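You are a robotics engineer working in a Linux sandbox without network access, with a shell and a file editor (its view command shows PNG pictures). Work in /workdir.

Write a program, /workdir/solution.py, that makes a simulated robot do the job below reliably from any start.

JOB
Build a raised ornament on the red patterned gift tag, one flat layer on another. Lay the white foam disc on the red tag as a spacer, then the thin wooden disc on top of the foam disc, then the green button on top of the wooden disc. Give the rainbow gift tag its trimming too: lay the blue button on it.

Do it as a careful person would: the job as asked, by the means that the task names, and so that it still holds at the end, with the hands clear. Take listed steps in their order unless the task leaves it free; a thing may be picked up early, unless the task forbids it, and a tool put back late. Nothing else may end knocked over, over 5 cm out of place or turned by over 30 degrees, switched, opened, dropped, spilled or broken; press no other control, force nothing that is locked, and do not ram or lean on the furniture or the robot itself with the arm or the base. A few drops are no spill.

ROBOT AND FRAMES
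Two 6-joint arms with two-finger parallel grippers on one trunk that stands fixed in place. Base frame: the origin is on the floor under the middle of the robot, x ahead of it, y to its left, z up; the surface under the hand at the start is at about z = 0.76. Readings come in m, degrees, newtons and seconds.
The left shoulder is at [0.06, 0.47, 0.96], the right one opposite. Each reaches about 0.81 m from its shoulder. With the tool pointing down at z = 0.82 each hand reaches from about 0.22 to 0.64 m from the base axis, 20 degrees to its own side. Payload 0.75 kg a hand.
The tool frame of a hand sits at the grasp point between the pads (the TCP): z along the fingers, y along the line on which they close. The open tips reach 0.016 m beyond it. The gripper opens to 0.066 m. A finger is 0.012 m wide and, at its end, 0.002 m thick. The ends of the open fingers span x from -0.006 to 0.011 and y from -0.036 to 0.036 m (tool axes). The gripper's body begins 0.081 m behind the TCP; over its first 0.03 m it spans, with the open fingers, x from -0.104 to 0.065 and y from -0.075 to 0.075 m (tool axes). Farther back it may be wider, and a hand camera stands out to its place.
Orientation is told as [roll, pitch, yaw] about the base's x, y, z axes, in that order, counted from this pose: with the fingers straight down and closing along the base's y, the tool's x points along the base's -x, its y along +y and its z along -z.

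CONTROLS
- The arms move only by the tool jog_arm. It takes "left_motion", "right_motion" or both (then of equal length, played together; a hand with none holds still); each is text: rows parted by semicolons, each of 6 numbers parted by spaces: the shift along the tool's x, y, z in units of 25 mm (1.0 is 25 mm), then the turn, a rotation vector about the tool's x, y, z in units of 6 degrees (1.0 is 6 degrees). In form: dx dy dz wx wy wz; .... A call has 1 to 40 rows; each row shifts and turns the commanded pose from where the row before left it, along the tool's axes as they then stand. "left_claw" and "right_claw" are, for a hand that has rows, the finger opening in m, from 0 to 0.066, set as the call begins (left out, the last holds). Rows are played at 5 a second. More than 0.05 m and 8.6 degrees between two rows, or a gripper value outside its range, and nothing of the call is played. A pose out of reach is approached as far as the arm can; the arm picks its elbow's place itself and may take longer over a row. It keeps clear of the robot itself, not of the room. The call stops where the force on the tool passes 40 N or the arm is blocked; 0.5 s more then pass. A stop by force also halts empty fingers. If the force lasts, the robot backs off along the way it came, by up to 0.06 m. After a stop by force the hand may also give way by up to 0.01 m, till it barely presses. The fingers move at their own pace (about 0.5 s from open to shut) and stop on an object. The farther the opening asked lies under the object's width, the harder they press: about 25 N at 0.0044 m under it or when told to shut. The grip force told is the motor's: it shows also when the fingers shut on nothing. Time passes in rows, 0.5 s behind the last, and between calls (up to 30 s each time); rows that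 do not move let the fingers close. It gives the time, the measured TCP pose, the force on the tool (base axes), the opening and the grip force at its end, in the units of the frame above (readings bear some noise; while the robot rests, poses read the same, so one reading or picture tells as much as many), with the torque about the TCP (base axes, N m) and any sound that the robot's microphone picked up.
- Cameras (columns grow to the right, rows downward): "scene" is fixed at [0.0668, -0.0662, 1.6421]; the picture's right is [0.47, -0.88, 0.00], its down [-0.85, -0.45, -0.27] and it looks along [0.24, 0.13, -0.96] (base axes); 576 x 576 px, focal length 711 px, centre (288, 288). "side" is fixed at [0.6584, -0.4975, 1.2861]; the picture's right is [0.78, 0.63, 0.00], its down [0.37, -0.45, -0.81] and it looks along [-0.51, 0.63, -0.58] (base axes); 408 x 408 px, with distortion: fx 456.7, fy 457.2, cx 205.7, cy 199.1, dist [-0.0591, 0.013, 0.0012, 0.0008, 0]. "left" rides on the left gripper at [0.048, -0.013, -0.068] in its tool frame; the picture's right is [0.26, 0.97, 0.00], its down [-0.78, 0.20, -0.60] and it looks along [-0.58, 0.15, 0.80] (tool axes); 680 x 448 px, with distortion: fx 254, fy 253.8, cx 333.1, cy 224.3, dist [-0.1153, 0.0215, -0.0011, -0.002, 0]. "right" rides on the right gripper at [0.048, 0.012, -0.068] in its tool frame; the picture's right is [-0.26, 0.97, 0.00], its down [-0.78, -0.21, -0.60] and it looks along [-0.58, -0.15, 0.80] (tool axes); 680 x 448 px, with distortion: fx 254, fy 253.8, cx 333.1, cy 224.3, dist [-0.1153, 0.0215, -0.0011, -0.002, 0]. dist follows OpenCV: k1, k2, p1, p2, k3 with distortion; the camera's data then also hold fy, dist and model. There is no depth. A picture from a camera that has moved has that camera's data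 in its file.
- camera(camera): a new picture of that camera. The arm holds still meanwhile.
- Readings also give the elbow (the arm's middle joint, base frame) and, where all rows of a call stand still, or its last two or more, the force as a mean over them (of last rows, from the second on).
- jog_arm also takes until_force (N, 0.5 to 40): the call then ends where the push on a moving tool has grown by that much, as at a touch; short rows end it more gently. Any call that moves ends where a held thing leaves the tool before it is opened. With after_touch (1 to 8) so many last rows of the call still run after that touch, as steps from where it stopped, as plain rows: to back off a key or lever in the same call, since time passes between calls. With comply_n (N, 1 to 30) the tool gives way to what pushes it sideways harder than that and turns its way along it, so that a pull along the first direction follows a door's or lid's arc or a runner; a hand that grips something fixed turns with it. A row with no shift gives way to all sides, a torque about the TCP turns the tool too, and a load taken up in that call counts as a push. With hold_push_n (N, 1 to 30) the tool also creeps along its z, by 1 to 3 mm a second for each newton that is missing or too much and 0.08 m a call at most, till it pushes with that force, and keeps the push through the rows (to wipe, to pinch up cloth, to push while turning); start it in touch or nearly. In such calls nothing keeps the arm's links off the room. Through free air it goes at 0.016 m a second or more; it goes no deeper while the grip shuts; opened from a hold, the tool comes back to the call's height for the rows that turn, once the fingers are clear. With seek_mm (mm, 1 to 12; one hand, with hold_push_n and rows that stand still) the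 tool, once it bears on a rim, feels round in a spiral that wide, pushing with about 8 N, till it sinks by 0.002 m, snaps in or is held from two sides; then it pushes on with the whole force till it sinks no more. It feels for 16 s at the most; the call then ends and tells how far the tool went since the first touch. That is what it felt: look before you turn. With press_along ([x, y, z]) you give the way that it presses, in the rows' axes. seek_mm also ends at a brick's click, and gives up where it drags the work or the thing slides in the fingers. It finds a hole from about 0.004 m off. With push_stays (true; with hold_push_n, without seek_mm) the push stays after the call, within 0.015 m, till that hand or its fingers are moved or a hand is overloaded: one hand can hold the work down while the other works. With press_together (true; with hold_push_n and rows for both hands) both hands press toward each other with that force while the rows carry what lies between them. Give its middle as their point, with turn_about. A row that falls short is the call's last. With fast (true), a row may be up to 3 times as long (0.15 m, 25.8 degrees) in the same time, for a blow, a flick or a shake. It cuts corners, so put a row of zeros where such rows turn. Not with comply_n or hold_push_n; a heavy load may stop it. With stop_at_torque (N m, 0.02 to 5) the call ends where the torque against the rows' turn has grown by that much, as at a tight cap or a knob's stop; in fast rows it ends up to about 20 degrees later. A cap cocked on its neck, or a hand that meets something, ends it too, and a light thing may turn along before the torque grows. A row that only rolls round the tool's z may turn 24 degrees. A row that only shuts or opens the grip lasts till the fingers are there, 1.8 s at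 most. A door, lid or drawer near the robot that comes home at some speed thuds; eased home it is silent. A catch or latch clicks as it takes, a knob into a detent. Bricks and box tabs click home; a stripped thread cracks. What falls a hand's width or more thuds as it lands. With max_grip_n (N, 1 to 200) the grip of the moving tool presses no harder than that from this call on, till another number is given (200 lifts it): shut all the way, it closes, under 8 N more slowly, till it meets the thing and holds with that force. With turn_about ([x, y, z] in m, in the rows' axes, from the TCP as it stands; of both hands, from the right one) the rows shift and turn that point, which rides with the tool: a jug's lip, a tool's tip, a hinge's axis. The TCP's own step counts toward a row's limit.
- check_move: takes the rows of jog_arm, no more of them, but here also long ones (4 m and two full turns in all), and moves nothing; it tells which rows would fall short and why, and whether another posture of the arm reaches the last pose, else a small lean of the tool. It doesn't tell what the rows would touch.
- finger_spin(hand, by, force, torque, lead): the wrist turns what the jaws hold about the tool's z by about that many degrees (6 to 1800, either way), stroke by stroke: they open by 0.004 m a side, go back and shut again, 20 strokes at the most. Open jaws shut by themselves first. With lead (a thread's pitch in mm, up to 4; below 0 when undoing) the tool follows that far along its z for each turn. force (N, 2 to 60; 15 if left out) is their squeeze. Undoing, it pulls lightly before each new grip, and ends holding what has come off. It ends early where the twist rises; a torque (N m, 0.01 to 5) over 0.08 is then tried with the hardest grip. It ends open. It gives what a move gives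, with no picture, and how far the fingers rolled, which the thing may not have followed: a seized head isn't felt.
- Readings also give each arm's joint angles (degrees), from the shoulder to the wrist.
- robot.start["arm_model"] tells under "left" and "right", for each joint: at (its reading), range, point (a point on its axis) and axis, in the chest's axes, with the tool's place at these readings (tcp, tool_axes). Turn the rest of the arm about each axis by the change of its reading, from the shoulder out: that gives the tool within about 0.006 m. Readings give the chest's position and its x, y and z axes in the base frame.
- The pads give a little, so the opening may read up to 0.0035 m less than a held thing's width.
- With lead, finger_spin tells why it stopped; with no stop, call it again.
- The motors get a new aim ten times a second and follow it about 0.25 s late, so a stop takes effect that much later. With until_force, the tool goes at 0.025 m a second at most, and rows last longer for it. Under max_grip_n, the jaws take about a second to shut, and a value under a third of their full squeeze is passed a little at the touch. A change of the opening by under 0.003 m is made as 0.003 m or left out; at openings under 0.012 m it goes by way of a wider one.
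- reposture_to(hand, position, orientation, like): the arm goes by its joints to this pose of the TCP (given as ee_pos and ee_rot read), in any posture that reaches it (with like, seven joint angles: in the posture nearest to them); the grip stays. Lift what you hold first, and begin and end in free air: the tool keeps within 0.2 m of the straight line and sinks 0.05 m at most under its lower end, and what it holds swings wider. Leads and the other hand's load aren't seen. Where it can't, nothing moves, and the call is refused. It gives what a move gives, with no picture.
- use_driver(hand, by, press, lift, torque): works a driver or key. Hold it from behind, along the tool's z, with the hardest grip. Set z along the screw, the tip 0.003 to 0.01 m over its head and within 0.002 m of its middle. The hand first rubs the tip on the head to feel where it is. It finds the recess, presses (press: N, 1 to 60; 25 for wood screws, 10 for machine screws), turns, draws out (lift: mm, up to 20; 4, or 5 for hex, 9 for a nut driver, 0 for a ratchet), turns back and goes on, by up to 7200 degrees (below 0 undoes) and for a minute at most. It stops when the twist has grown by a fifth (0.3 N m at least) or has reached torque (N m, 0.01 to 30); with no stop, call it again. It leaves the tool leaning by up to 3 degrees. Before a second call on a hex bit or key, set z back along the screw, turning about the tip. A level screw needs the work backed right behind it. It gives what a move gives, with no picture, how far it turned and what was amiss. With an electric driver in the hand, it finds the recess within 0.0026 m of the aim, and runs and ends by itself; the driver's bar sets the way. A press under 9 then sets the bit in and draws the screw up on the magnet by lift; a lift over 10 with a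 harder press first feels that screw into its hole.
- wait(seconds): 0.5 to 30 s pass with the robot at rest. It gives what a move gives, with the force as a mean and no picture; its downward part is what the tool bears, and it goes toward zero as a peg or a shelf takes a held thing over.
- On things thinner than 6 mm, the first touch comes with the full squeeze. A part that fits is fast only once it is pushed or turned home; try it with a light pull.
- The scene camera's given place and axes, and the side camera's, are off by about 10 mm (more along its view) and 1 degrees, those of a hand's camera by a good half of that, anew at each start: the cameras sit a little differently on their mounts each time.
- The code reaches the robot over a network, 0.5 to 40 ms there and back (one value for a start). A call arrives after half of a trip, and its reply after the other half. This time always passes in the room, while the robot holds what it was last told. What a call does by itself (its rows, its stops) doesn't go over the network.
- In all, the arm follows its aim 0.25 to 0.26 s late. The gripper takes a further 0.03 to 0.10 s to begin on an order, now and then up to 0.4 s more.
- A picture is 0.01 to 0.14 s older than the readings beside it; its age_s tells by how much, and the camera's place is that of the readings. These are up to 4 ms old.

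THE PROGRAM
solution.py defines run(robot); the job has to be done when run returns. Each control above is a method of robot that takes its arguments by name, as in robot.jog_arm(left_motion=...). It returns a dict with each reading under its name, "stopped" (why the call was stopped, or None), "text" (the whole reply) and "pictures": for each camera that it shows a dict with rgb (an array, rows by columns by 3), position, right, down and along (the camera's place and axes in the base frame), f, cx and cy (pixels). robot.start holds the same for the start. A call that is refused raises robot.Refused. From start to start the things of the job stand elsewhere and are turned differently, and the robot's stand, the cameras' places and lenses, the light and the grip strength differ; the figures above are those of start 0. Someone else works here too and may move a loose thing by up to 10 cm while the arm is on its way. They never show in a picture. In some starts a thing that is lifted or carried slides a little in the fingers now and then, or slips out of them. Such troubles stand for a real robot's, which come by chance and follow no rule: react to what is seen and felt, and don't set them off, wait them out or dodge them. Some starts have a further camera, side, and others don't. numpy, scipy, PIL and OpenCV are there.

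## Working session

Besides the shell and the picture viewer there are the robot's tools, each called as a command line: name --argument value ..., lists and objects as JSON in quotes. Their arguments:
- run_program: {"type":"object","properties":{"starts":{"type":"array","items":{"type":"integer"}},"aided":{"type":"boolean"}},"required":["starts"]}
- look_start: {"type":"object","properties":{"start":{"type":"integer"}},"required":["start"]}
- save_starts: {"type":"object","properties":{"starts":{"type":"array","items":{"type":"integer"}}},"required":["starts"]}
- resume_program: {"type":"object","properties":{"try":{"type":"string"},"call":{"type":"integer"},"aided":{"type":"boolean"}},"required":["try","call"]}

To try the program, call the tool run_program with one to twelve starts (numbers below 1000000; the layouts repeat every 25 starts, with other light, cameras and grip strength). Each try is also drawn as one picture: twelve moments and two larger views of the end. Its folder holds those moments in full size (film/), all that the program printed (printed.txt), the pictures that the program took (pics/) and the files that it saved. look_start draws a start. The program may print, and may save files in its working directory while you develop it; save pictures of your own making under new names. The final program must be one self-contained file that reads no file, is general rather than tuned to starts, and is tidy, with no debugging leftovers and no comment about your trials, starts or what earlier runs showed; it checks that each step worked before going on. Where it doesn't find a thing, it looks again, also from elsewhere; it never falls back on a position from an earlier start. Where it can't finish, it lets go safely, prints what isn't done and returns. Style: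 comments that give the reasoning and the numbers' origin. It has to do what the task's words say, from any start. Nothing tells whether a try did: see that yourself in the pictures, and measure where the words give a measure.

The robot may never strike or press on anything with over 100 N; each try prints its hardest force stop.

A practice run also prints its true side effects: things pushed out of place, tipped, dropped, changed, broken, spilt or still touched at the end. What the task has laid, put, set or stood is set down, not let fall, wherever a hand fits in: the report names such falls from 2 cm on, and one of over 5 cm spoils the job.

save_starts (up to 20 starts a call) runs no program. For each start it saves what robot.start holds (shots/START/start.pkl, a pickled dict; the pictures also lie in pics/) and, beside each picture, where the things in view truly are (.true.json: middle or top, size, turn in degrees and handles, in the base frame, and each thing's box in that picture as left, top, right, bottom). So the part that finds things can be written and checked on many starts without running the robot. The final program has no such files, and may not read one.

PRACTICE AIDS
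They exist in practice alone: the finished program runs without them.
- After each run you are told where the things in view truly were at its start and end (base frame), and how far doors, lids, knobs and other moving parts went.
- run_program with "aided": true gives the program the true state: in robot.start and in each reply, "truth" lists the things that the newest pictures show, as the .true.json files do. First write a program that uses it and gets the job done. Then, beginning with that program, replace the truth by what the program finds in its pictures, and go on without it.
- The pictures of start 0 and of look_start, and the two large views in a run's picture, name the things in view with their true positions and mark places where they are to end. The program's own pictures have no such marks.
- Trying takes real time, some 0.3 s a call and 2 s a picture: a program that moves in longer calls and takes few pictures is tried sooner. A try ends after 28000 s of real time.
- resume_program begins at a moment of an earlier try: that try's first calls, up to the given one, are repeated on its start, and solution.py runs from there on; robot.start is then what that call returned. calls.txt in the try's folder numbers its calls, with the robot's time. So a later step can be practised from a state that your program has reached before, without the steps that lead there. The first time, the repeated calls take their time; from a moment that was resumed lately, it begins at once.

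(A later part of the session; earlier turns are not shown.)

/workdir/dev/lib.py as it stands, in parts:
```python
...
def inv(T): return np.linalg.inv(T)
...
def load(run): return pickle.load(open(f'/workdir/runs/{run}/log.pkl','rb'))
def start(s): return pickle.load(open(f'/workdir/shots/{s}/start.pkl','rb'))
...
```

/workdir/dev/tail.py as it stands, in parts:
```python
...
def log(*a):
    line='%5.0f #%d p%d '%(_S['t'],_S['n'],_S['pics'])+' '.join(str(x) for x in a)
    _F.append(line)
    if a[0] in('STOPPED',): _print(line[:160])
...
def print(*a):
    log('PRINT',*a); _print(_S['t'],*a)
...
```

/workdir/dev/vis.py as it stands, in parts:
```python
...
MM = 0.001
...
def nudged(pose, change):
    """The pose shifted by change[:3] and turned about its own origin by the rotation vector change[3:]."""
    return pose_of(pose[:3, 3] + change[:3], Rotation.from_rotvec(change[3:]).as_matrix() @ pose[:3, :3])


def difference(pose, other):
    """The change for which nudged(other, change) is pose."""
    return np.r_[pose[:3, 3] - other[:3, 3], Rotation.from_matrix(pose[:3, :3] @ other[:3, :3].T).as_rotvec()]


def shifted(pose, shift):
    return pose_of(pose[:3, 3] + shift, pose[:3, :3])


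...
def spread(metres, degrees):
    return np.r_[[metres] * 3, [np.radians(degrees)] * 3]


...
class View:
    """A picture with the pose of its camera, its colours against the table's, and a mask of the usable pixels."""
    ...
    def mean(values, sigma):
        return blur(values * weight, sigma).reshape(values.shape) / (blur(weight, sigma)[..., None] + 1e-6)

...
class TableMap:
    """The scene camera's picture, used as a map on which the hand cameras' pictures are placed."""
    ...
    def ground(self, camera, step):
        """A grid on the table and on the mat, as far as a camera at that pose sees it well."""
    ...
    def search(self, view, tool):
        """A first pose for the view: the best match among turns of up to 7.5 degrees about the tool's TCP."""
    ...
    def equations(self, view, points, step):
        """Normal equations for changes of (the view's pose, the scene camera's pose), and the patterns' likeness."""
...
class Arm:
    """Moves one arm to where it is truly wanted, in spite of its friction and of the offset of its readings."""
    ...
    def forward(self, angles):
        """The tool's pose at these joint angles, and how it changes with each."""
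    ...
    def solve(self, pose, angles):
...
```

```bash
cd /workdir; grep "FAULT\|plan\|felt\|grip\|PRINT\|LAID\|lowered\|TRUE blue" runs/016_start1/log.txt | cut -c1-140 | head -42; cat > dev/k4.py <<'E'
import pickle,sys,numpy as np
np.set_printoptions(precision=0,suppress=True,linewidth=200)
L=pickle.load(open(f'runs/{sys.argv[1]}/log.pkl','rb'))['log']
for i in range(int(sys.argv[2]),int(sys.argv[3])+1):
    k,kw,r=L[i-1]
    if k!='jog_arm': print(i,k); continue
    s='left' if 'left_motion' in kw else 'right'
    print(i,s[0],len(kw[s+'_motion'].split(';')),np.array(r[s+'_ee_pos'])*1000,np.array(r[s+'_ee_rot']),'J',np.array(r[s+'_joint angles'])[[0,1,3,4,5,6]],'F',np.array(r[s+'_wrist_force']),'gap',round(r[s+'_finger_gap']*1000))
E
python3 dev/k4.py 016_start1 155 184; python3 - <<'E'
import sys;sys.path.insert(0,'/workdir/dev')
import lib
m=lib.start(0)['arm_model']
for s in m: print(s,m[s]['range'],m[s]['at'])
E
```

```text
    8 #3 p1    TRUE blue (0.408, 0.135, 0.761) 0 120.0
   40 #20 p8 FAULT tilt white foam disc
   40 #20 p8 plan white foam disc right 0.0 [28.     49.6964 52.5767] red gift tag
   72 #33 p11 felt True 0.77 [-1.  -1.4  0.8 -0.4  0.2  0.1] bias 0.0
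   80 #38 p11 grip 0.0221 [-0.3 -2.4  0.7 -1.1  0.3  0.2] [ 5.5  0.  19.6]
   95 #51 p13 lowered True [-0.1 -0.6 -0.7 -0.2  0.  -0.3]
  103 #58 p14 LAID white foam disc [ 0.6 -1.2  0.4]
  112 #62 p15 FAULT tilt wooden disc
  112 #62 p15 plan wooden disc left 1.2 [ 28.     -48.4921 -57.6395] white foam disc
  138 #79 p18 felt True 0.32 [0.5 1.5 0.3 0.1 0.2 0. ] bias 0.77
  139 #80 p18 grip 0.0234 [ 1.7  1.8  0.5  0.  -0.  -0. ] [ 7.2 -0.  18.7]
  155 #92 p19 lowered False [-0.1  1.2  0.5  0.5 -0.1  0.2]
  159 #97 p21 LAID wooden disc [-1.6  2.5  7. ]
  169 #101 p22 FAULT tilt green button
  169 #101 p22 plan green button right 0.0 [28.     43.5932 52.6841] wooden disc
  182 #111 p24 felt True 0.09 [ 0.1 -0.4  0.1  0.5  0.3 -0.1] bias 0.93
  183 #112 p24 grip 0.0145 [ 0.9  0.2 -0.1  0.6  0.  -0. ] [ 8.   0.  17.8]
  194 #121 p25 lowered False [ 0.9 -1.2  0.2 -0.5 -0.4  0.1]
  202 #129 p26 lowered False [ 0.7 -0.6  0.7 -0.2 -0.1  0.1]
  207 #134 p28 LAID green button [ 0.1 -1.3  4. ]
  216 #138 p29 FAULT tilt blue button
  216 #138 p29 plan blue button left 0.0 [ 28.     -44.5985 -51.9436] rainbow gift tag
  232 #149 p31 felt True 0.45 [-1.   0.5  0.4 -0.1 -0.   0.1] bias 1.02
  233 #150 p31 grip 0.0145 [-0.3  0.5  0.2 -0.3 -0.2  0.3] [ 6.7  0.  18.8]
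  238 #154 p32    TRUE blue (0.335, 0.155, 0.777) 2 114.0
  238 #155 p33    TRUE blue (0.334, 0.155, 0.777) 1 114.0
  254 #165 p33 PRINT A move failed: the arm doesn't get to its pose.
  264 #179 p33 PRINT A move failed: the arm doesn't get to its pose.
  266 #181 p34    TRUE blue (0.963, 0.17, 0.761) 180 -155.0
  268 #182 p34 PRINT A move failed: stopped in row 1 (left hand): the arm was blocked (arm near the robot's body); the commanded pose is now
  294 #201 p43 PRINT A move failed: the blue button isn't found.
  320 #219 p52 PRINT A move failed: the blue button isn't found.
  345 #237 p61 PRINT A move failed: the blue button isn't found.
  370 #255 p70 PRINT A move failed: the blue button isn't found.
  396 #273 p79 PRINT A move failed: the blue button isn't found.
  421 #291 p88 PRINT A move failed: the blue button isn't found.
  446 #309 p97 PRINT A move failed: the blue button isn't found.
  472 #327 p106 PRINT A move failed: the blue button isn't found.
  472 #329 p107 PRINT Not done: the blue button doesn't lie on the rainbow gift tag.
155 camera
156 l 6 [331. 148. 808.] [ -0. -32. -49.] J [ 50.  18. 129. -29.   1.  30.] F [  9. -10.  -8.] gap 14
157 l 6 [322. 152. 818.] [ -1. -33. -48.] J [ 51.  15. 131. -48.   1.  50.] F [-1.  1.  2.] gap 14
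158 l 6 [316. 166. 803.] [  3. -32. -49.] J [  52.   16.  134. -117.    5.  119.] F [ 2. -0.  1.] gap 14
159 l 6 [320. 208. 788.] [ 11. -23. -48.] J [ 52.  17. 134. -62.  14.  64.] F [ 2. -0.  4.] gap 14
160 l 7 [294. 248. 778.] [ 13.  -8. -47.] J [ 52.  17. 133. -33.  27.  35.] F [ 5. -5.  8.] gap 14
161 l 8 [241. 308. 781.] [ 15.  14. -44.] J [ 52.  17. 133. -17.  47.  20.] F [ 4. -2.  4.] gap 14
162 l 9 [191. 368. 836.] [ 20.  41. -39.] J [ 52.  16. 132. -12.  76.  13.] F [-3.  2. -8.] gap 14
163 l 12 [152. 403. 987.] [83. 74. 24.] J [ 51.  14. 130. -10. 124.  10.] F [  5.  -6. -18.] gap 14
164 l 16 [152. 403. 987.] [83. 73. 24.] J [ 51.  14. 130. -10. 124.  10.] F [  5.  -5. -18.] gap 14
165 l 16 [151. 403. 987.] [83. 74. 24.] J [ 51.  14. 130. -10. 124.  10.] F [  4.  -4. -18.] gap 14
166 l 10 [151. 403. 987.] [83. 73. 24.] J [ 51.  14. 130. -10. 124.  10.] F [  5.  -6. -18.] gap 14
167 l 11 [151. 404. 987.] [83. 73. 24.] J [ 51.  14. 130. -10. 124.  10.] F [  5.  -6. -19.] gap 14
168 l 11 [151. 404. 988.] [83. 73. 24.] J [ 51.  14. 130. -10. 124.  10.] F [  6.  -5. -18.] gap 14
169 l 11 [150. 405. 988.] [84. 73. 24.] J [ 51.  14. 130. -10. 124.  10.] F [  6.  -4. -19.] gap 14
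170 l 11 [150. 406. 988.] [84. 73. 25.] J [ 51.  14. 131. -10. 124.  10.] F [  5.  -7. -18.] gap 14
171 l 10 [150. 407. 988.] [85. 73. 25.] J [ 51.  14. 131. -10. 124.  10.] F [  5.  -5. -17.] gap 14
172 l 10 [148. 411. 989.] [88. 73. 28.] J [ 51.  14. 132. -11. 124.  10.] F [  5.  -7. -18.] gap 14
173 l 10 [146. 421. 992.] [95. 73. 33.] J [ 51.  13. 134. -12. 124.  10.] F [  4.  -5. -17.] gap 14
174 l 10 [137. 438. 995.] [109.  72.  46.] J [ 51.  13. 138. -14. 124.  10.] F [  5.  -5. -12.] gap 14
175 l 9 [137. 438. 995.] [110.  72.  46.] J [ 51.  13. 139. -14. 124.  10.] F [  5.  -4. -11.] gap 14
176 l 2 [137. 438. 995.] [110.  72.  46.] J [ 51.  13. 139. -14. 124.  10.] F [  2.  -2. -11.] gap 40
177 l 7 [139. 437. 996.] [104.  73.  41.] J [ 51.  12. 138. -14. 124.  10.] F [ -4.   5. -20.] gap 40
178 l 8 [141. 438. 997.] [105.  72.  41.] J [ 51.  12. 138. -15. 124.  10.] F [  2.  -3. -15.] gap 40
179 l 12 [140. 439. 997.] [105.  72.  41.] J [ 51.  12. 138. -15. 124.  10.] F [  3.  -2. -14.] gap 40
180 l 30 [140. 439. 997.] [105.  72.  41.] J [ 51.  12. 138. -15. 124.  10.] F [  3.   0. -14.] gap 65
181 camera
182 l 31 [140. 439. 997.] [105.  72.  41.] J [ 51.  12. 138. -15. 124.  10.] F [ 0.  0. -0.] gap 65
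183 l 40 [ 139.  439. 1003.] [89. 72. 27.] J [ 50.   7. 138. -14. 124.  10.] F [ -4.   5. -20.] gap 65
184 l 2 [ 139.  438. 1002.] [88. 72. 27.] J [ 50.   8. 137. -14. 124.  10.] F [-8.  9. -1.] gap 65
left [[-175.0, 175.0], [-104.0, 70.0], [0.0, 0.0], [2.0, 178.0], [-175.0, 175.0], [-105.0, 126.0], [-175.0, 175.0]] [41.55, 11.89, 0.0, 87.27, 0.13, 81.46, 41.37]
right [[-175.0, 175.0], [-104.0, 70.0], [0.0, 0.0], [2.0, 178.0], [-175.0, 175.0], [-105.0, 126.0], [-175.0, 175.0]] [44.29, 22.13, 0.0, 75.16, 0.03, 83.53, 44.19]
```

```bash
cd /workdir; grep "FAULT\|plan\|felt\|grip\|PRINT\|LAID\|lowered" runs/016_start0/log.txt | cut -c1-125; python3 dev/k4.py 016_start0 203 223;  python3 dev/k4.py 016_start0 322 327
```

```text
   39 #20 p8 FAULT tilt white foam disc
   39 #20 p8 plan white foam disc left 1.2 [ 32.     -47.3227 -66.9139] red gift tag
   71 #32 p12 felt True 7.98 [-0.4 -0.9  8.  -0.2 -0.3  0.1] bias 0.0
   74 #34 p12 grip 0.0241 [ 3.8 -2.7  6.8 -0.1 -0.7 -0.3] [10.4 -0.  17.5]
   90 #47 p16 lowered True [ 1.2 -0.1  4.7 -0.3 -0.2  0. ]
   97 #53 p17 LAID white foam disc [-3.1  1.5  0.4]
  107 #57 p18 FAULT tilt wooden disc
  107 #57 p18 plan wooden disc left 0.8 [ 32.     -53.9814 -66.5941] white foam disc
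  122 #65 p20 felt True 5.48 [ 0.2 -0.4  5.5 -0.1  0.1 -0. ] bias 2.0
  122 #65 p20 PRINT A move failed: the fingers came down on something beside the wooden disc.
  129 #68 p21 plan wooden disc left 0.8 [  8.     -53.9814 -66.5941] white foam disc
  144 #77 p23 felt True 2.1 [-0.3 -0.7  2.1  0.3 -0.3 -0.1] bias 2.0
  146 #78 p23 grip 0.0238 [-3.3 -2.6  1.9  0.2 -0.2 -0.2] [ 4.9  0.  19.5]
  160 #89 p24 lowered False [-0.1  0.6  0.7  0.1  0.1  0.4]
  164 #94 p26 LAID wooden disc [-1.9  0.5  7. ]
  174 #98 p27 FAULT tilt green button
  174 #98 p27 plan green button right 0.0 [32.     37.6579 59.5091] wooden disc
  192 #110 p29 felt True -1.26 [-0.4 -0.3 -1.3  0.1 -0.2 -0.2] bias 2.0
  193 #111 p29 grip 0.0 [ 1.4 -2.3 -1.4  0.3 -0.2 -0.2] [ 5.3  0.  19.6]
  193 #111 p29 PRINT A move failed: the green button isn't in the fingers.
  202 #116 p30 plan green button right 0.0 [ 0.     37.6629 59.5091] wooden disc
  220 #129 p32 felt True -1.33 [-0.3 -0.  -1.3 -0.3  0.5  0.2] bias 2.0
  222 #130 p32 grip 0.0146 [-2.   1.5 -0.9 -0.3  0.5 -0.1] [ 2.8 -0.  16.8]
  240 #143 p33 lowered False [-0.3 -0.1  0.4 -0.3  0.3 -0.3]
  243 #147 p35 LAID green button [-0. -1.  4.]
  250 #150 p36 FAULT tilt blue button
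  250 #150 p36 plan blue button left 0.0 [ 32.     -42.8861 -47.9041] rainbow gift tag
  270 #165 p39 felt True -0.29 [ 0.4  1.  -0.3 -0.   0.1 -0.1] bias 1.37
  272 #166 p39 grip 0.0143 [-0.3 -0.   0.1 -0.2  0.  -0.5] [ 7.1  0.  18.8]
  291 #182 p41 lowered True [ 1.   0.5 -0.3 -0.4  0.2 -0.5]
  296 #187 p42 LAID blue button [1.1 2.3 3. ]
  313 #203 p47 plan blue button left 0.0 [  0.     -46.4059 -47.9041] rainbow gift tag
  342 #216 p48 PRINT A move failed: the arm doesn't get to its pose.
  351 #219 p49 plan wooden disc right 2.4 [ 0.     16.5292 59.8404] white foam disc
  357 #220 p49 PRINT A move failed: stopped in row 19 (right hand): the force on the tool passed its limit at 40 N (the readi
  361 #221 p49 PRINT A move failed: stopped in row 14 (left hand): the force on the tool passed its limit at 40 N (the readin
  368 #225 p50 plan wooden disc right 2.4 [ 0.     16.5292 59.8404] white foam disc
  384 #233 p52 PRINT A move failed: the wooden disc has moved.
  393 #238 p53 plan wooden disc right 1.2 [ 0.     24.5249 60.5113] white foam disc
  409 #249 p55 felt True -0.88 [-0.4 -0.9 -0.9 -0.3  0.4  0.3] bias 1.09
  410 #250 p55 grip 0.0238 [ 0.3 -0.4 -0.6 -0.1  0.3  0.4] [ 3.9  0.  16.3]
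  425 #262 p56 lowered False [-0.3 -1.8 -0.4 -0.6  0.3  0.1]
  431 #269 p57 lowered False [-0.4 -1.4  0.5 -0.4  0.3 -0.5]
  434 #273 p59 LAID wooden disc [-1.3  1.8  7. ]
  443 #278 p60 plan green button right 0.6 [ 0.     19.1569 60.8806] wooden disc
  460 #289 p62 felt True 0.05 [-0.7  0.   0.1 -0.1  0.2  0.3] bias 0.92
  461 #290 p62 grip 0.0146 [-0.7  0.7 -0.2  0.2  0.3  0.3] [ 3.4 -0.  16.8]
  478 #303 p63 lowered False [-1.4 -1.9  0.5 -0.5  0.2 -0.2]
  484 #309 p64 lowered False [-0.8 -1.1  1.2 -0.3  0.4  0. ]
  487 #313 p66 LAID green button [-0.1 -1.1  4. ]
  506 #325 p69 PRINT A move failed: stopped in row 23 (left hand): the force on the tool passed its limit at 40 N (the readin
  511 #332 p70 plan blue button left 0.0 [  0.     -47.7656 -47.9041] rainbow gift tag
  517 #337 p71 PRINT A move failed: the blue button isn't where it was seen.
  524 #344 p72 PRINT Not done: the blue button doesn't lie on the rainbow gift tag.
203 camera
204 l 19 [313. 180. 843.] [ -0. -36. -46.] J [ 50.   7. 138.  69.  -2. -67.] F [ 2. -2. -2.] gap 66
205 l 15 [313. 179. 843.] [  0. -36. -47.] J [ 50.   7. 138.  70.  -2. -67.] F [ 4. -3. -2.] gap 26
206 camera
207 l 8 [372. 124. 896.] [ -0. -57. -46.] J [ 49.  11. 132.   6. -20.  -4.] F [-10.   9.   4.] gap 26
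208 l 10 [358. 146. 874.] [  0. -43. -46.] J [ 48.  10. 130.  40.  -3. -38.] F [-2. -3. -7.] gap 26
209 l 11 [359. 147. 876.] [  0. -43. -45.] J [ 48.   9. 130.  54.  -4. -52.] F [ 2. -5. -4.] gap 26
210 l 14 [411. 262. 938.] [-11. -47.  32.] J [ 50.   6. 122. 118. -51. -62.] F [-7. 10.  1.] gap 26
211 l 22 [263. 272. 934.] [-39. -14. 178.] J [ 54.  16. 103. 166. -99.  49.] F [-8. 13. -1.] gap 26
212 l 20 [ 522.   22. 1019.] [  73.   71. -127.] J [ 54.  31.  88.  60. -40. 149.] F [-9. 16.  2.] gap 26
213 l 24 [ 421.  -83. 1017.] [-113.  -38.   34.] J [ 51.  42.  87. -21. -60.  66.] F [-11.  15.   4.] gap 26
214 l 15 [201.  20. 891.] [-110.  -77.  -32.] J [ 48.  48.  96. -91. -96.  49.] F [-9. 10.  8.] gap 26
215 l 21 [206.  44. 888.] [-140.  -77.   -8.] J [  46.   52.   93.  -93. -104.   44.] F [-10.   7.   8.] gap 26
216 l 24 [206.  44. 888.] [-143.  -78.   -5.] J [  46.   52.   93.  -94. -104.   43.] F [-7.  5.  7.] gap 26
217 l 40 [ 145.  -24. 1065.] [-137.   35.  -72.] J [  63.   35.  104.  -51. -104.  175.] F [  6. -14.  -9.] gap 66
218 l 16 [ 146.  -24. 1066.] [-137.   35.  -73.] J [  63.   35.  104.  -50. -104.  175.] F [  5. -13.  -8.] gap 66
219 camera
220 r 22 [ 293. -112.  863.] [-2.  1. 19.] J [57. 23. 96. -1. 62. 39.] F [ 9. 13. -1.] gap 66
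221 l 40 [ 306.  -55. 1000.] [-104.  -18.    3.] J [ 53.  34. 105. -40. -71.  97.] F [ 8. -9. -2.] gap 65
222 l 40 [ 220.   43. 1003.] [-129.  -37.   16.] J [  54.   32.  126.  -40. -104.   62.] F [  7.  -9. -12.] gap 66
223 l 14 [ 220.   43. 1004.] [-129.  -37.   16.] J [  54.   32.  127.  -40. -104.   62.] F [  5.  -7. -11.] gap 66
322 l 40 [ 219.   50. 1021.] [-128.  -33.    8.] J [  52.   30.  126.  -45. -104.   71.] F [-1.  0. -8.] gap 66
323 l 18 [ 221.   50. 1022.] [-127.  -32.    8.] J [  51.   30.  126.  -45. -104.   72.] F [-4.  2. -6.] gap 66
324 camera
325 l 40 [399.  20. 845.] [  92.  -14. -115.] J [ 67.  50. 104.  45. -73. -94.] F [0. 1. 1.] gap 66
326 l 25 [384.  30. 857.] [  97.   -7. -114.] J [  69.   50.  106.   46.  -80. -100.] F [ 4. -6. -2.] gap 66
327 l 5 [384.  32. 849.] [  95.   -6. -114.] J [  69.   50.  107.   46.  -79. -101.] F [ 4. -9. -3.] gap 66
```

```bash
cd /workdir; python3 dev/k4.py 016_start0 24 34;python3 dev/k4.py 016_start0 61 65; cat > dev/k5.py <<'E'
import pickle,sys,glob,numpy as np
sys.path.insert(0,'dev')
import lib
from vis import *
np.set_printoptions(precision=1,suppress=True,linewidth=200)
# wrist bend and |roll of joint 4| at low poses; sag needed at the end of run-ups
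for d in sorted(sum((glob.glob(f'runs/{p}_start*') for p in sys.argv[1:]),[])):
    L=pickle.load(open(d+'/log.pkl','rb'))['log']
    q=[]
    for k,kw,r in L:
        if k!='jog_arm':continue
        s='left' if 'left_motion' in kw else 'right'
        q.append(np.r_[np.array(r[s+'_joint angles'])[[3,4,5,6]],r[s+'_ee_pos'][2]])
    q=np.array(q)
    print(d,'bend min %.0f'%q[:,2].min(),'elbow %.0f..%.0f'%(q[:,0].min(),q[:,0].max()),'|j4| %.0f'%abs(q[:,1]).max(),'|j6| %.0f'%abs(q[:,3]).max())
E
python3 dev/k5.py 013 014 015 016
```

```text
24 l 6 [431.  49. 788.] [  2. -35. -45.] J [ 50.  38.  96. -24.  12.  28.] F [ 2. -3.  5.] gap 40
25 l 6 [432.  49. 788.] [  2. -35. -46.] J [ 50.  38.  96. -23.  13.  26.] F [ 1. -2.  5.] gap 40
26 camera
27 l 6 [435.  49. 790.] [  2. -35. -46.] J [ 50.  38.  96. -21.  12.  24.] F [ 2. -3.  5.] gap 40
28 camera
29 l 6 [436.  51. 790.] [  2. -35. -45.] J [ 50.  38.  96. -22.  12.  25.] F [ 2. -2.  5.] gap 40
30 camera
31 l 1 [436.  51. 785.] [  2. -35. -45.] J [ 50.  39.  96. -24.  12.  27.] F [-3.  2. 12.] gap 40
32 l 1 [436.  50. 785.] [  2. -36. -46.] J [ 50.  39.  96. -24.  11.  28.] F [-4.  3. 14.] gap 40
33 l 4 [437.  51. 786.] [  2. -36. -46.] J [ 50.  39.  96. -24.  11.  27.] F [-2.  4.  4.] gap 40
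34 l 6 [438.  51. 786.] [  3. -36. -46.] J [ 50.  39.  96. -25.  11.  28.] F [-0.  1.  3.] gap 24
61 l 6 [363.  32. 790.] [  2. -35. -52.] J [ 57.  34. 104. -35.  10.  39.] F [ 1. -2.  4.] gap 35
62 l 6 [362.  32. 789.] [  2. -35. -52.] J [ 57.  34. 104. -34.   9.  38.] F [-1. -2.  5.] gap 35
63 camera
64 l 1 [362.  32. 784.] [  2. -35. -52.] J [ 57.  35. 104. -37.   9.  41.] F [-1.  0.  8.] gap 35
65 l 1 [362.  32. 784.] [  2. -35. -52.] J [ 57.  35. 104. -38.   9.  42.] F [-2.  3. 10.] gap 35
runs/013_start13 bend min 46 elbow 40..121 |j4| 3 |j6| 20
runs/013_start19 bend min 44 elbow 46..121 |j4| 2 |j6| 20
runs/013_start5 bend min 22 elbow 44..121 |j4| 4 |j6| 20
runs/013_start7 bend min 46 elbow 50..121 |j4| 2 |j6| 20
runs/013_start8 bend min 44 elbow 43..121 |j4| 5 |j6| 20
runs/013_start9 bend min 43 elbow 47..121 |j4| 5 |j6| 20
runs/014_start0 bend min 38 elbow 41..122 |j4| 4 |j6| 20
runs/014_start1 bend min 38 elbow 41..122 |j4| 5 |j6| 20
runs/014_start10 bend min 42 elbow 49..121 |j4| 9 |j6| 20
runs/014_start11 bend min 43 elbow 44..122 |j4| 4 |j6| 20
runs/014_start12 bend min 43 elbow 47..121 |j4| 6 |j6| 20
runs/014_start2 bend min 43 elbow 45..121 |j4| 5 |j6| 20
runs/014_start3 bend min 42 elbow 56..121 |j4| 3 |j6| 20
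runs/014_start4 bend min 33 elbow 44..122 |j4| 8 |j6| 20
runs/014_start6 bend min 43 elbow 51..121 |j4| 4 |j6| 20
runs/015_start14 bend min 45 elbow 33..121 |j4| 2 |j6| 40
runs/015_start15 bend min 46 elbow 45..121 |j4| 4 |j6| 20
runs/015_start16 bend min 46 elbow 41..121 |j4| 2 |j6| 20
runs/015_start17 bend min 46 elbow 45..134 |j4| 6 |j6| 74
runs/015_start18 bend min 46 elbow 47..122 |j4| 4 |j6| 20
runs/015_start20 bend min 32 elbow 14..121 |j4| 9 |j6| 82
runs/015_start21 bend min 43 elbow 44..124 |j4| 5 |j6| 56
runs/015_start22 bend min 46 elbow 45..121 |j4| 5 |j6| 36
runs/015_start23 bend min 20 elbow 44..121 |j4| 30 |j6| 113
runs/015_start24 bend min 44 elbow 46..121 |j4| 6 |j6| 82
runs/016_start0 bend min -105 elbow 50..138 |j4| 166 |j6| 175
runs/016_start1 bend min 1 elbow 78..139 |j4| 117 |j6| 119
runs/016_start2 bend min 5 elbow 73..131 |j4| 8 |j6| 20
runs/016_start20 bend min 33 elbow 23..121 |j4| 9 |j6| 63
runs/016_start24 bend min 44 elbow 46..121 |j4| 4 |j6| 48
```

```bash
cd /workdir; grep "cal\|look\|felt\|plan\|TRUE foam\|TRUE wood\|measure" runs/016_start0/log.txt | cut -c1-150 | head -48; grep "cal\|look\|felt" runs/014_start0/log.txt | cut -c1-150 | head -14
```

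```text
    8 #3 p1    TRUE foam (0.439, 0.065, 0.763) 0 106.0
    8 #3 p1    TRUE wood (0.374, 0.045, 0.762) 0 102.0
   20 #11 p4 cal left 1.0 [0.61 0.6  0.58] [-2.8  2.   9.3  0.1 -0.4 -0.2] [-1.5  1.7  1.6  1.1  3.4 -3. ] [  5.5  -5.2 -12.5   0.6   0.3  -0.1]
   39 #19 p7 cal right 1.0 [0.61 0.6  0.58 0.58 0.6  0.61] [4.5 4.8 5.8 0.2 0.4 0.2] [-1.1 -4.4  0.4 -0.7  0.2 -2.9] [  9.8  -2.3 -15.9   0.6   0.3   
   39 #20 p8 plan white foam disc left 1.2 [ 32.     -47.3227 -66.9139] red gift tag
   61 #23 p9 look left 0.23 [-1.5  1.7  1.6  1.1  3.4 -3. ]
   61 #23 p9 measure white foam disc [0.4317 0.049  0.76  ] [ 0.7 -1.   0. ] 0.59
   65 #26 p10 look left 0.23 [-1.5  1.7  1.6  1.1  3.4 -3. ]
   65 #26 p10 measure white foam disc [0.4342 0.0492 0.76  ] [2.5 0.3 0. ] 0.51
   67 #28 p11    TRUE foam (0.44, 0.066, 0.763) 0 108.0
   67 #28 p11 look left 0.22 [-1.5  1.7  1.6  1.1  3.4 -3. ]
   67 #28 p11 measure white foam disc [0.4355 0.051  0.76  ] [1.2 1.8 0. ] 0.53
   69 #30 p12    TRUE foam (0.441, 0.067, 0.763) 0 110.0
   69 #30 p12 look left 0.21 [-1.5  1.7  1.6  1.1  3.4 -3. ]
   69 #30 p12 measure white foam disc [0.4362 0.0515 0.76  ] [0.7 0.5 0. ] 0.53
   71 #32 p12 felt True 7.98 [-0.4 -0.9  8.  -0.2 -0.3  0.1] bias 0.0
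   81 #38 p13    TRUE foam (0.308, -0.065, 0.774) 2 89.0
   81 #38 p13 look left -0.05 [-1.5  1.7  1.6  1.1  3.4 -3. ]
   84 #41 p15    TRUE foam (0.303, -0.069, 0.773) 2 88.0
   84 #41 p15 look left -0.06 [-1.5  1.7  1.6  1.1  3.4 -3. ]
   97 #53 p17    TRUE foam (0.299, -0.07, 0.764) 0 88.0
   97 #53 p17 look left 0.02 [-1.5  1.7  1.6  1.1  3.4 -3. ]
   97 #53 p17 measure white foam disc [ 0.2869 -0.0845  0.7604] [-5.   1.8  0. ] 0.74
  107 #57 p18 plan wooden disc left 0.8 [ 32.     -53.9814 -66.5941] white foam disc
  116 #60 p19 look left 0.03 [-1.5  1.7  1.6  1.1  3.4 -3. ]
  116 #60 p19 measure wooden disc [0.3635 0.0297 0.76  ] [ 0.5 -0.3  0. ] 0.52
  120 #63 p20 look left -0.05 [-1.5  1.7  1.6  1.1  3.4 -3. ]
  120 #63 p20 measure wooden disc [0.3635 0.0297 0.76  ] [0. 0. 0.] 0.49
  122 #65 p20 felt True 5.48 [ 0.2 -0.4  5.5 -0.1  0.1 -0. ] bias 2.0
  129 #68 p21 plan wooden disc left 0.8 [  8.     -53.9814 -66.5941] white foam disc
  138 #71 p22 look left 0.35 [ 1.   2.5  3.3  2.   3.4 -3.4]
  138 #71 p22 measure wooden disc [0.3705 0.036  0.76  ] [-0.5  0.   0. ] 0.59
  142 #74 p23 look left 0.35 [ 0.3  4.5  2.8  2.2  3.1 -3.3]
  142 #74 p23 measure wooden disc [0.3705 0.0387 0.76  ] [0.  2.8 0. ] 0.53
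  144 #77 p23 felt True 2.1 [-0.3 -0.7  2.1  0.3 -0.3 -0.1] bias 2.0
  153 #83 p24    TRUE wood (0.301, -0.064, 0.782) 1 88.0
  153 #83 p24 look left 0.57 [ 4.2  7.5 -0.   2.8  2.  -2.9]
  153 #83 p24 measure wooden disc [ 0.2999 -0.068   0.7776] [0.2 0.8 0. ] 0.76
  153 #83 p24 measure white foam disc [ 0.2959 -0.0732  0.7604] [ 1.  -0.3  0. ] 0.9
  160 #90 p25    TRUE wood (0.297, -0.069, 0.772) 1 88.0
  160 #90 p25 look left 0.56 [ 4.2  7.1 -0.3  2.8  1.9 -2.8]
  160 #90 p25 measure wooden disc [ 0.2955 -0.073   0.7679] [-0.2  0.   0. ] 0.72
  164 #94 p26    TRUE wood (0.297, -0.069, 0.769) 0 88.0
  164 #94 p26 look left 0.57 [ 3.9  7.1  0.1  2.8  2.  -2.9]
  164 #94 p26 measure wooden disc [ 0.2943 -0.072   0.7674] [-1.2  1.   0. ] 0.74
  164 #94 p26 measure white foam disc [ 0.2961 -0.0725  0.7604] [0.2 0.8 0. ] 0.9
  174 #98 p27 plan green button right 0.0 [32.     37.6579 59.5091] wooden disc
  182 #101 p28 look right 0.53 [-1.6 -2.1 -0.6  0.3  1.  -2.6]
   20 #11 p4 cal left 1.0 [0.62 0.6  0.58] [-2.4  1.8  9.1  0.1 -0.5 -0.3] [-1.2  1.7  1.4  1.1  3.4 -2.9] [  5.4  -5.1 -12.6   0.6   0.3  -0.1]
   39 #19 p7 cal right 0.99 [0.62 0.6  0.58 0.58 0.6  0.61] [4.4 4.7 5.7 0.2 0.3 0.1] [-1.2 -4.3  0.5 -0.7  0.2 -3. ] [  9.6  -2.2 -15.9   0.6   0.3  
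   61 #23 p9 look left 0.72 [ 2.1  6.6 -0.9  2.1  2.9 -2.6]
   67 #27 p10 look left 0.71 [ 2.2  6.9 -0.8  2.1  2.9 -2.8]
   70 #31 p10 felt True 0.23 [ 0.6 -0.3  0.2  0.2  0.1 -0. ] bias 0.0
   84 #38 p11 look left 0.56 [ 4.2  7.5 -0.2  2.8  2.  -3. ]
  103 #57 p13 look left 0.54 [ 4.6  5.5 -0.2  2.8  2.  -2.8]
  122 #64 p15 look left 0.67 [ 2.6  6.8 -0.7  2.3  2.5 -2.7]
  128 #68 p16 look left 0.55 [ 2.8  7.  -0.6  2.3  2.3 -2.6]
  131 #72 p16 felt True -0.32 [-0.1  0.9 -0.3  0.3 -0.2  0.3] bias 0.23
  141 #78 p17 look left 0.57 [ 4.   7.6 -0.1  2.8  2.1 -2.8]
  147 #84 p18 look left 0.54 [ 4.1  7.3 -0.4  2.8  2.  -2.8]
  159 #95 p19 look left 0.55 [ 4.3  7.4 -0.2  2.8  1.9 -2.8]
  164 #99 p20 look left 0.57 [ 4.   7.4  0.2  2.8  2.  -2.9]
```

```bash
cd /workdir; cat > dev/k6.py <<'E'
import pickle,sys,glob,time,numpy as np,cv2
sys.path.insert(0,'dev')
import lib
from vis import *
np.set_printoptions(precision=1,suppress=True,linewidth=200)
def show(x): return np.r_[x[:3]*1000,np.degrees(x[3:6])].round(1)
def load(d):
    P=pickle.load(open(f'runs/{d}/log.pkl','rb'))
    def view(n):
        _,pose,pic,png,us=[v for v in P['views'] if v[0]==n][0]
        v=View(dict(pic,rgb=cv2.imdecode(png,1)));v.pose=pose;v.usable=cv2.imdecode(us,0);return v
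    return P,view
def place(m,v,tool,mount,sp):
    scene,to_tool=m.view.pose,np.linalg.inv(mount)
    def doubts(p): return np.r_[difference(p[0]@to_tool,tool)/sp,difference(p[1],scene)/spread(1e-3*MM,1e-4)]
    return m.place([v],doubts)[0]
if __name__=='__main__':
  for d,ns in (('016_start0',(9,11,13,17,19,22,23,28)),('016_start1',(9,16,23,30))):
    P,view=load(d)
    for r in P['looks']:
        if r['n'] not in ns: continue
        mv=view(r['mapn']);mv.pose=r['scene'];m=TableMap(mv);v=view(r['n'])
        tool=nudged(r['reading'],r['before']);out=[]
        for mode in 'plain','wide','search':
            v.pose=tool@r['mount'];t=time.process_time()
            if mode=='search': m.search(v,tool)
            l=place(m,v,tool,r['mount'],spread(3*MM,1) if mode=='plain' else spread(6*MM,2))
            out.append('%s %.2f %s %.1fs'%(mode,l,show(difference(v.pose@np.linalg.inv(r['mount']),r['reading'])),time.process_time()-t))
        print(d,r['n'],' | '.join(out))
E
python3 dev/k6.py
```

```text
016_start0 9 plain 0.23 [ 0.3  0.4  1.9  2.1  2.8 -3.5] 0.4s | wide 0.24 [ 1.1 -0.1  2.7  2.5  3.3 -3.4] 0.5s | search 0.28 [-2.3  9.   5.7  2.6  3.8 -2.9] 1.8s
016_start0 11 plain 0.22 [-0.4  1.5  2.8  2.5  3.4 -3.6] 0.2s | wide 0.21 [ 0.4  2.3  2.8  2.7  3.6 -3.5] 0.2s | search 0.26 [-1.7  7.3  3.6  2.7  3.6 -3.1] 1.5s
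016_start0 13 plain -0.05 [-1.7  1.8  1.2  1.2  3.4 -3. ] 0.2s | wide -0.05 [-1.8  1.8  1.3  1.2  3.4 -3.1] 0.2s | search 0.13 [ 4.8  5.3  4.1  1.6  3.3 -3.1] 1.6s
016_start0 17 plain 0.02 [-1.6  1.8  1.2  1.1  3.5 -2.9] 0.3s | wide 0.02 [-2.   1.8  1.3  1.   3.5 -3. ] 0.4s | search 0.20 [ 2.1  2.5  3.8  3.3  2.  -2.2] 1.6s
016_start0 19 plain 0.03 [-0.2  2.3  3.3  1.4  3.3 -2.7] 0.4s | wide 0.27 [ 1.3  2.3  4.4  2.8  2.8 -3.3] 0.5s | search 0.31 [ 1.2  9.5  3.2  3.3  2.5 -2. ] 1.7s
016_start0 22 plain 0.35 [ 1.   2.5  3.3  2.   3.4 -3.4] 0.7s | wide 0.68 [ 2.7  7.4 -0.5  2.5  2.6 -2.5] 0.7s | search 0.68 [ 2.7  7.4 -0.5  2.5  2.6 -2.5] 2.0s
016_start0 23 plain 0.35 [ 0.3  4.5  2.8  2.2  3.1 -3.3] 0.3s | wide 0.55 [ 2.4  7.2 -0.3  2.3  2.3 -2.7] 0.4s | search 0.54 [ 2.2  6.9 -0.3  2.4  2.2 -2.8] 1.7s
016_start0 28 plain 0.53 [-1.6 -2.1 -0.6  0.3  1.  -2.6] 0.4s | wide 0.54 [-1.5 -2.4 -0.3  0.5  1.3 -2.5] 0.4s | search 0.54 [-1.5 -2.4 -0.3  0.5  1.3 -2.5] 1.8s
016_start1 9 plain 0.64 [-3.7 -0.3  2.6  0.5 -0.9  1.1] 0.5s | wide 0.64 [-3.8 -0.3  2.6  0.5 -0.9  1. ] 0.5s | search 0.64 [-3.8 -0.3  2.6  0.5 -0.9  1. ] 1.7s
016_start1 16 plain 0.74 [ 4.9  3.8 -5.4  3.8  1.9 -1.9] 0.5s | wide 0.76 [ 5.   3.6 -5.6  3.8  1.9 -1.8] 0.5s | search 0.76 [ 5.   3.6 -5.6  3.8  1.9 -1.8] 1.8s
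016_start1 23 plain 0.65 [-2.9 -0.4  2.5  0.2 -1.   0.9] 0.5s | wide 0.65 [-2.9 -0.5  2.5  0.2 -1.   1. ] 0.5s | search 0.65 [-2.9 -0.5  2.5  0.2 -1.   1. ] 1.8s
016_start1 30 plain 0.60 [ 2.   1.5 -5.9  3.3  2.3 -2.4] 0.5s | wide 0.60 [ 2.   1.5 -5.9  3.3  2.3 -2.4] 0.5s | search 0.60 [ 2.   1.5 -5.9  3.3  2.3 -2.4] 1.8s
```

```bash
cd /workdir; cat > dev/k7.py <<'E'
import sys;sys.path.insert(0,'dev')
from k6 import *
import vis
def place2(m,view,tool,mount,sp,sched,gain):
    to_tool=np.linalg.inv(mount)
    for step,rounds in sched:
        pts=m.ground(view.pose,step*MM)
        for _ in range(rounds):
            f=lambda c: difference(nudged(view.pose,c)@to_tool,tool)/sp
            now=f(np.zeros(6));S=np.array([(f(1e-6*u)-now)/1e-6 for u in np.eye(6)])
            B,p,l=m.equations(view,pts,step*MM)
            c=np.linalg.solve(S@S.T+B[:6,:6],-S@now+p[:6])
            view.pose=nudged(view.pose,c*gain)
    return l
cases=[]
for d,ns in (('016_start0',(9,13,19,22)),('016_start1',(9,16,30)),('013_start5',(15,17,21)),('014_start12',(9,11,15)),('016_start2',(9,15,17)),('014_start4',(9,11))):
    P,view=load(d)
    for r in P['looks']:
        if r['n'] not in ns: continue
        mv=view(r['mapn']);mv.pose=r['scene'];m=TableMap(mv);v=view(r['n'])
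        off=r['after']
        if d=='016_start0': off=np.r_[np.array([2.6,7,-0.6] if r['n']!=13 else [4.2,7.4,-0.2])*MM,np.radians([2.4,2.6,-2.7] if r['n']!=13 else [2.8,2,-2.9])]
        tool=nudged(r['reading'],off);v.pose=tool@r['mount']
        l=place2(m,v,tool,r['mount'],spread(6*MM,2),((2,8),(1.3,8)),1)
        ref=v.pose@np.linalg.inv(r['mount']);cases.append((d,r,m,v,ref,l))
        print(d,r['n'],round(l,2),show(difference(ref,r['reading'])))
rng=np.random.default_rng(0)
pert=rng.normal(size=(len(cases),4,6))*spread(4*MM,0.9)
for name,sp,sched,gain in (('now',spread(3*MM,1),((4,5),(2,4),(1.3,3)),1),('wide',spread(6*MM,2),((4,5),(2,4),(1.3,3)),1),('wide long',spread(6*MM,2),((4,12),(2,8),(1.3,4)),1),('wide 7',spread(6*MM,2),((7,6),(4,6),(2,5),(1.3,3)),1),('wide 7 gain',spread(6*MM,2),((7,6),(4,6),(2,5),(1.3,3)),1.6),('4 gain',spread(6*MM,2),((4,10),(2,5),(1.3,3)),1.6)):
    t=time.process_time();E=[]
    for (d,r,m,v,ref,l),ps in zip(cases,pert):
        for p in ps:
            tool=nudged(ref,p);v.pose=tool@r['mount']
            l2=place2(m,v,tool,r['mount'],sp,sched,gain)
            E.append(np.linalg.norm(difference(v.pose@np.linalg.inv(r['mount']),ref)[:3])/MM)
    E=np.array(E).reshape(-1,4)
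    print(name,'ok %.2f'%(E<1.5).mean(),'median %.2f'%np.median(E),(E<1.5).sum(1),'%.2fs'%((time.process_time()-t)/E.size))
E
python3 dev/k7.py
```

```text
016_start0 9 0.66 [ 6.2  7.9 -4.5  3.4  1.7 -1.5]
016_start0 13 0.6 [ 8.4  7.4 -4.3  3.6  0.3 -1.6]
016_start0 19 0.63 [ 7.3  8.9 -4.6  3.5  0.8 -1.4]
016_start0 22 0.68 [ 2.7  7.4 -0.5  2.5  2.6 -2.5]
016_start1 9 0.64 [-3.8 -0.3  2.7  0.5 -0.9  1. ]
016_start1 16 0.76 [ 5.   3.6 -5.6  3.8  1.8 -1.8]
016_start1 30 0.6 [ 1.9  1.5 -5.9  3.3  2.3 -2.4]
013_start5 15 0.6 [ 4.7 -4.1 -3.4 -2.  -0.   0.7]
013_start5 17 0.49 [ 1.4 -3.6 -2.6 -2.2 -0.2  0.6]
013_start5 21 0.5 [-0.4 -3.3  1.1 -1.7  0.9  0.5]
014_start12 9 0.73 [-1.7  0.6  2.6  4.5  2.4 -3.8]
014_start12 11 0.75 [-6.   2.9  3.5  3.2  3.8 -4.2]
014_start12 15 0.75 [-0.8 -1.2  4.8  4.4  3.1 -3.2]
016_start2 9 0.69 [-5.3  4.7 -2.  -2.1 -0.6  1. ]
016_start2 17 0.64 [-1.8 -2.8  1.8  0.2  1.   1.1]
014_start4 9 0.72 [ 4.6 -3.5  0.5  2.9  3.   0.1]
014_start4 11 0.72 [ 4.9 -4.2  0.6  2.7  3.2 -0.1]
now ok 0.76 median 0.28 [2 4 1 3 4 4 4 4 4 2 4 2 4 4 0 3 3] 0.52s
wide ok 0.94 median 0.09 [3 4 4 4 4 4 4 4 4 3 4 4 4 4 3 4 3] 0.52s
wide long ok 0.96 median 0.06 [3 4 4 4 4 4 4 4 4 4 4 4 4 4 3 4 3] 0.82s
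wide 7 ok 0.94 median 0.08 [3 4 4 4 4 4 4 4 4 3 4 4 4 4 3 4 3] 0.61s
wide 7 gain ok 0.96 median 0.06 [3 4 4 4 4 4 4 4 4 4 4 4 4 4 3 4 3] 0.62s
4 gain ok 0.96 median 0.06 [3 4 4 4 4 4 4 4 4 4 4 4 4 4 3 4 3] 0.59s
```

```bash
cd /workdir; cat > dev/k8.py <<'E'
import sys;sys.path.insert(0,'dev')
from k6 import *
class R: pass
W=[];J=[];T=[]
for d in sorted(glob.glob('runs/01[3456]_start*')):
    if d.endswith('016_start0') or d.endswith('016_start1'): continue
    s=int(d.split('start')[1]);r=R();r.start=lib.start(s)
    P=pickle.load(open(d+'/log.pkl','rb'))
    for side in 'left','right':
        a=Arm(r,side);L=[x for x in P['looks'] if x['side']==side]
        for x,y in zip(L,L[1:]):
            if np.linalg.norm(x['reading'][:3,3]-y['reading'][:3,3])<0.06: continue
            qx=a.solve(x['reading'],a.zero);qy=a.solve(y['reading'],a.zero)
            dq=a.solve(nudged(x['reading'],x['after']),qx)-qx
            pred=difference(a.forward(qy+dq)[0],y['reading'])
            W.append(show(y['after']-x['after']));J.append(show(y['after']-pred))
W,J=np.array(W),np.array(J)
print(len(W));print('world',np.sqrt((W**2).mean(0)),abs(W).max(0));print('joint',np.sqrt((J**2).mean(0)),abs(J).max(0))
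E
python3 dev/k8.py
cat > dev/k9.py <<'E'
exec(open('dev/k7.py').read().split('rng=')[0].replace("        print(d,r['n']","        0 and print(d,r['n']"))
rng=np.random.default_rng(1)
pert=rng.normal(size=(len(cases),4,6))*spread(6*MM,1.6)
S=((4,8),(2,5),(1.3,3))
def single(sp,sched,gain):
    def f(m,v,tool,mount):
        v.pose=tool@mount;return place2(m,v,tool,mount,sp,sched,gain)
    return f
def with_search(m,v,tool,mount):
    l=single(spread(8*MM,2.5),S,1.5)(m,v,tool,mount)
    if l>0.4: return l
    p=v.pose;v.pose=tool@mount;m.search(v,tool);l2=place2(m,v,tool,mount,spread(8*MM,2.5),S,1.5)
    if l2<l: v.pose=p
    return max(l,l2)
def multi(m,v,tool,mount):
    best=(-1,None)
    for sh in np.r_[np.zeros((1,3)),np.eye(3),-np.eye(3)]*8*MM:
        v.pose=shifted(tool,sh)@mount;l=place2(m,v,tool,mount,spread(8*MM,2.5),S,1.5)
        if l>best[0]: best=(l,v.pose)
        if l>0.4: break
    v.pose=best[1];return best[0]
for name,f in (('now',single(spread(3*MM,1),((4,5),(2,4),(1.3,3)),1)),('8/2.5 g1',single(spread(8*MM,2.5),S,1)),('8/2.5',single(spread(8*MM,2.5),S,1.5)),('search',with_search),('multi',multi)):
    t=time.process_time();E=[];Ls=[]
    for (d,r,m,v,ref,l),ps in zip(cases,pert):
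        for p in ps:
            Ls.append(f(m,v,nudged(ref,p),r['mount']))
            E.append(np.linalg.norm(difference(v.pose@np.linalg.inv(r['mount']),ref)[:3])/MM)
    E=np.array(E);Ls=np.array(Ls)
    print(name,'ok %.2f'%(E<1.5).mean(),'median %.2f'%np.median(E),'%.2fs'%((time.process_time()-t)/E.size),'bad likeness x100',np.sort(Ls[E>1.5]*100)[-8:],'good min %.2f'%Ls[E<1.5].min())
E
python3 dev/k9.py
```

```text
183
world [1.5 1.6 1.3 0.5 0.7 0.5] [5.2 9.7 3.7 1.7 2.1 1.6]
joint [1.9 2.5 1.5 0.3 0.4 0.2] [10.4 11.9  5.9  1.1  2.4  0.8]
now ok 0.43 median 2.32 0.50s bad likeness x100 [40.9 42.7 44.  47.2 49.8 50.  59.1 66.9] good min 0.41
8/2.5 g1 ok 0.78 median 0.10 0.57s bad likeness x100 [ 9.8 13.7 14.1 18.1 20.2 21.6 26.7 48.8] good min 0.48
8/2.5 ok 0.79 median 0.06 0.56s bad likeness x100 [ 9.3 14.1 14.3 24.6 24.9 26.9 52.1 54.2] good min 0.49
search ok 0.90 median 0.05 0.90s bad likeness x100 [ 0.5 24.9 26.5 31.2 32.8 52.1 54.2] good min 0.49
multi ok 0.87 median 0.06 0.92s bad likeness x100 [ 1.9  2.  25.  27.1 27.3 31.5 52.1 54.2] good min 0.46
```

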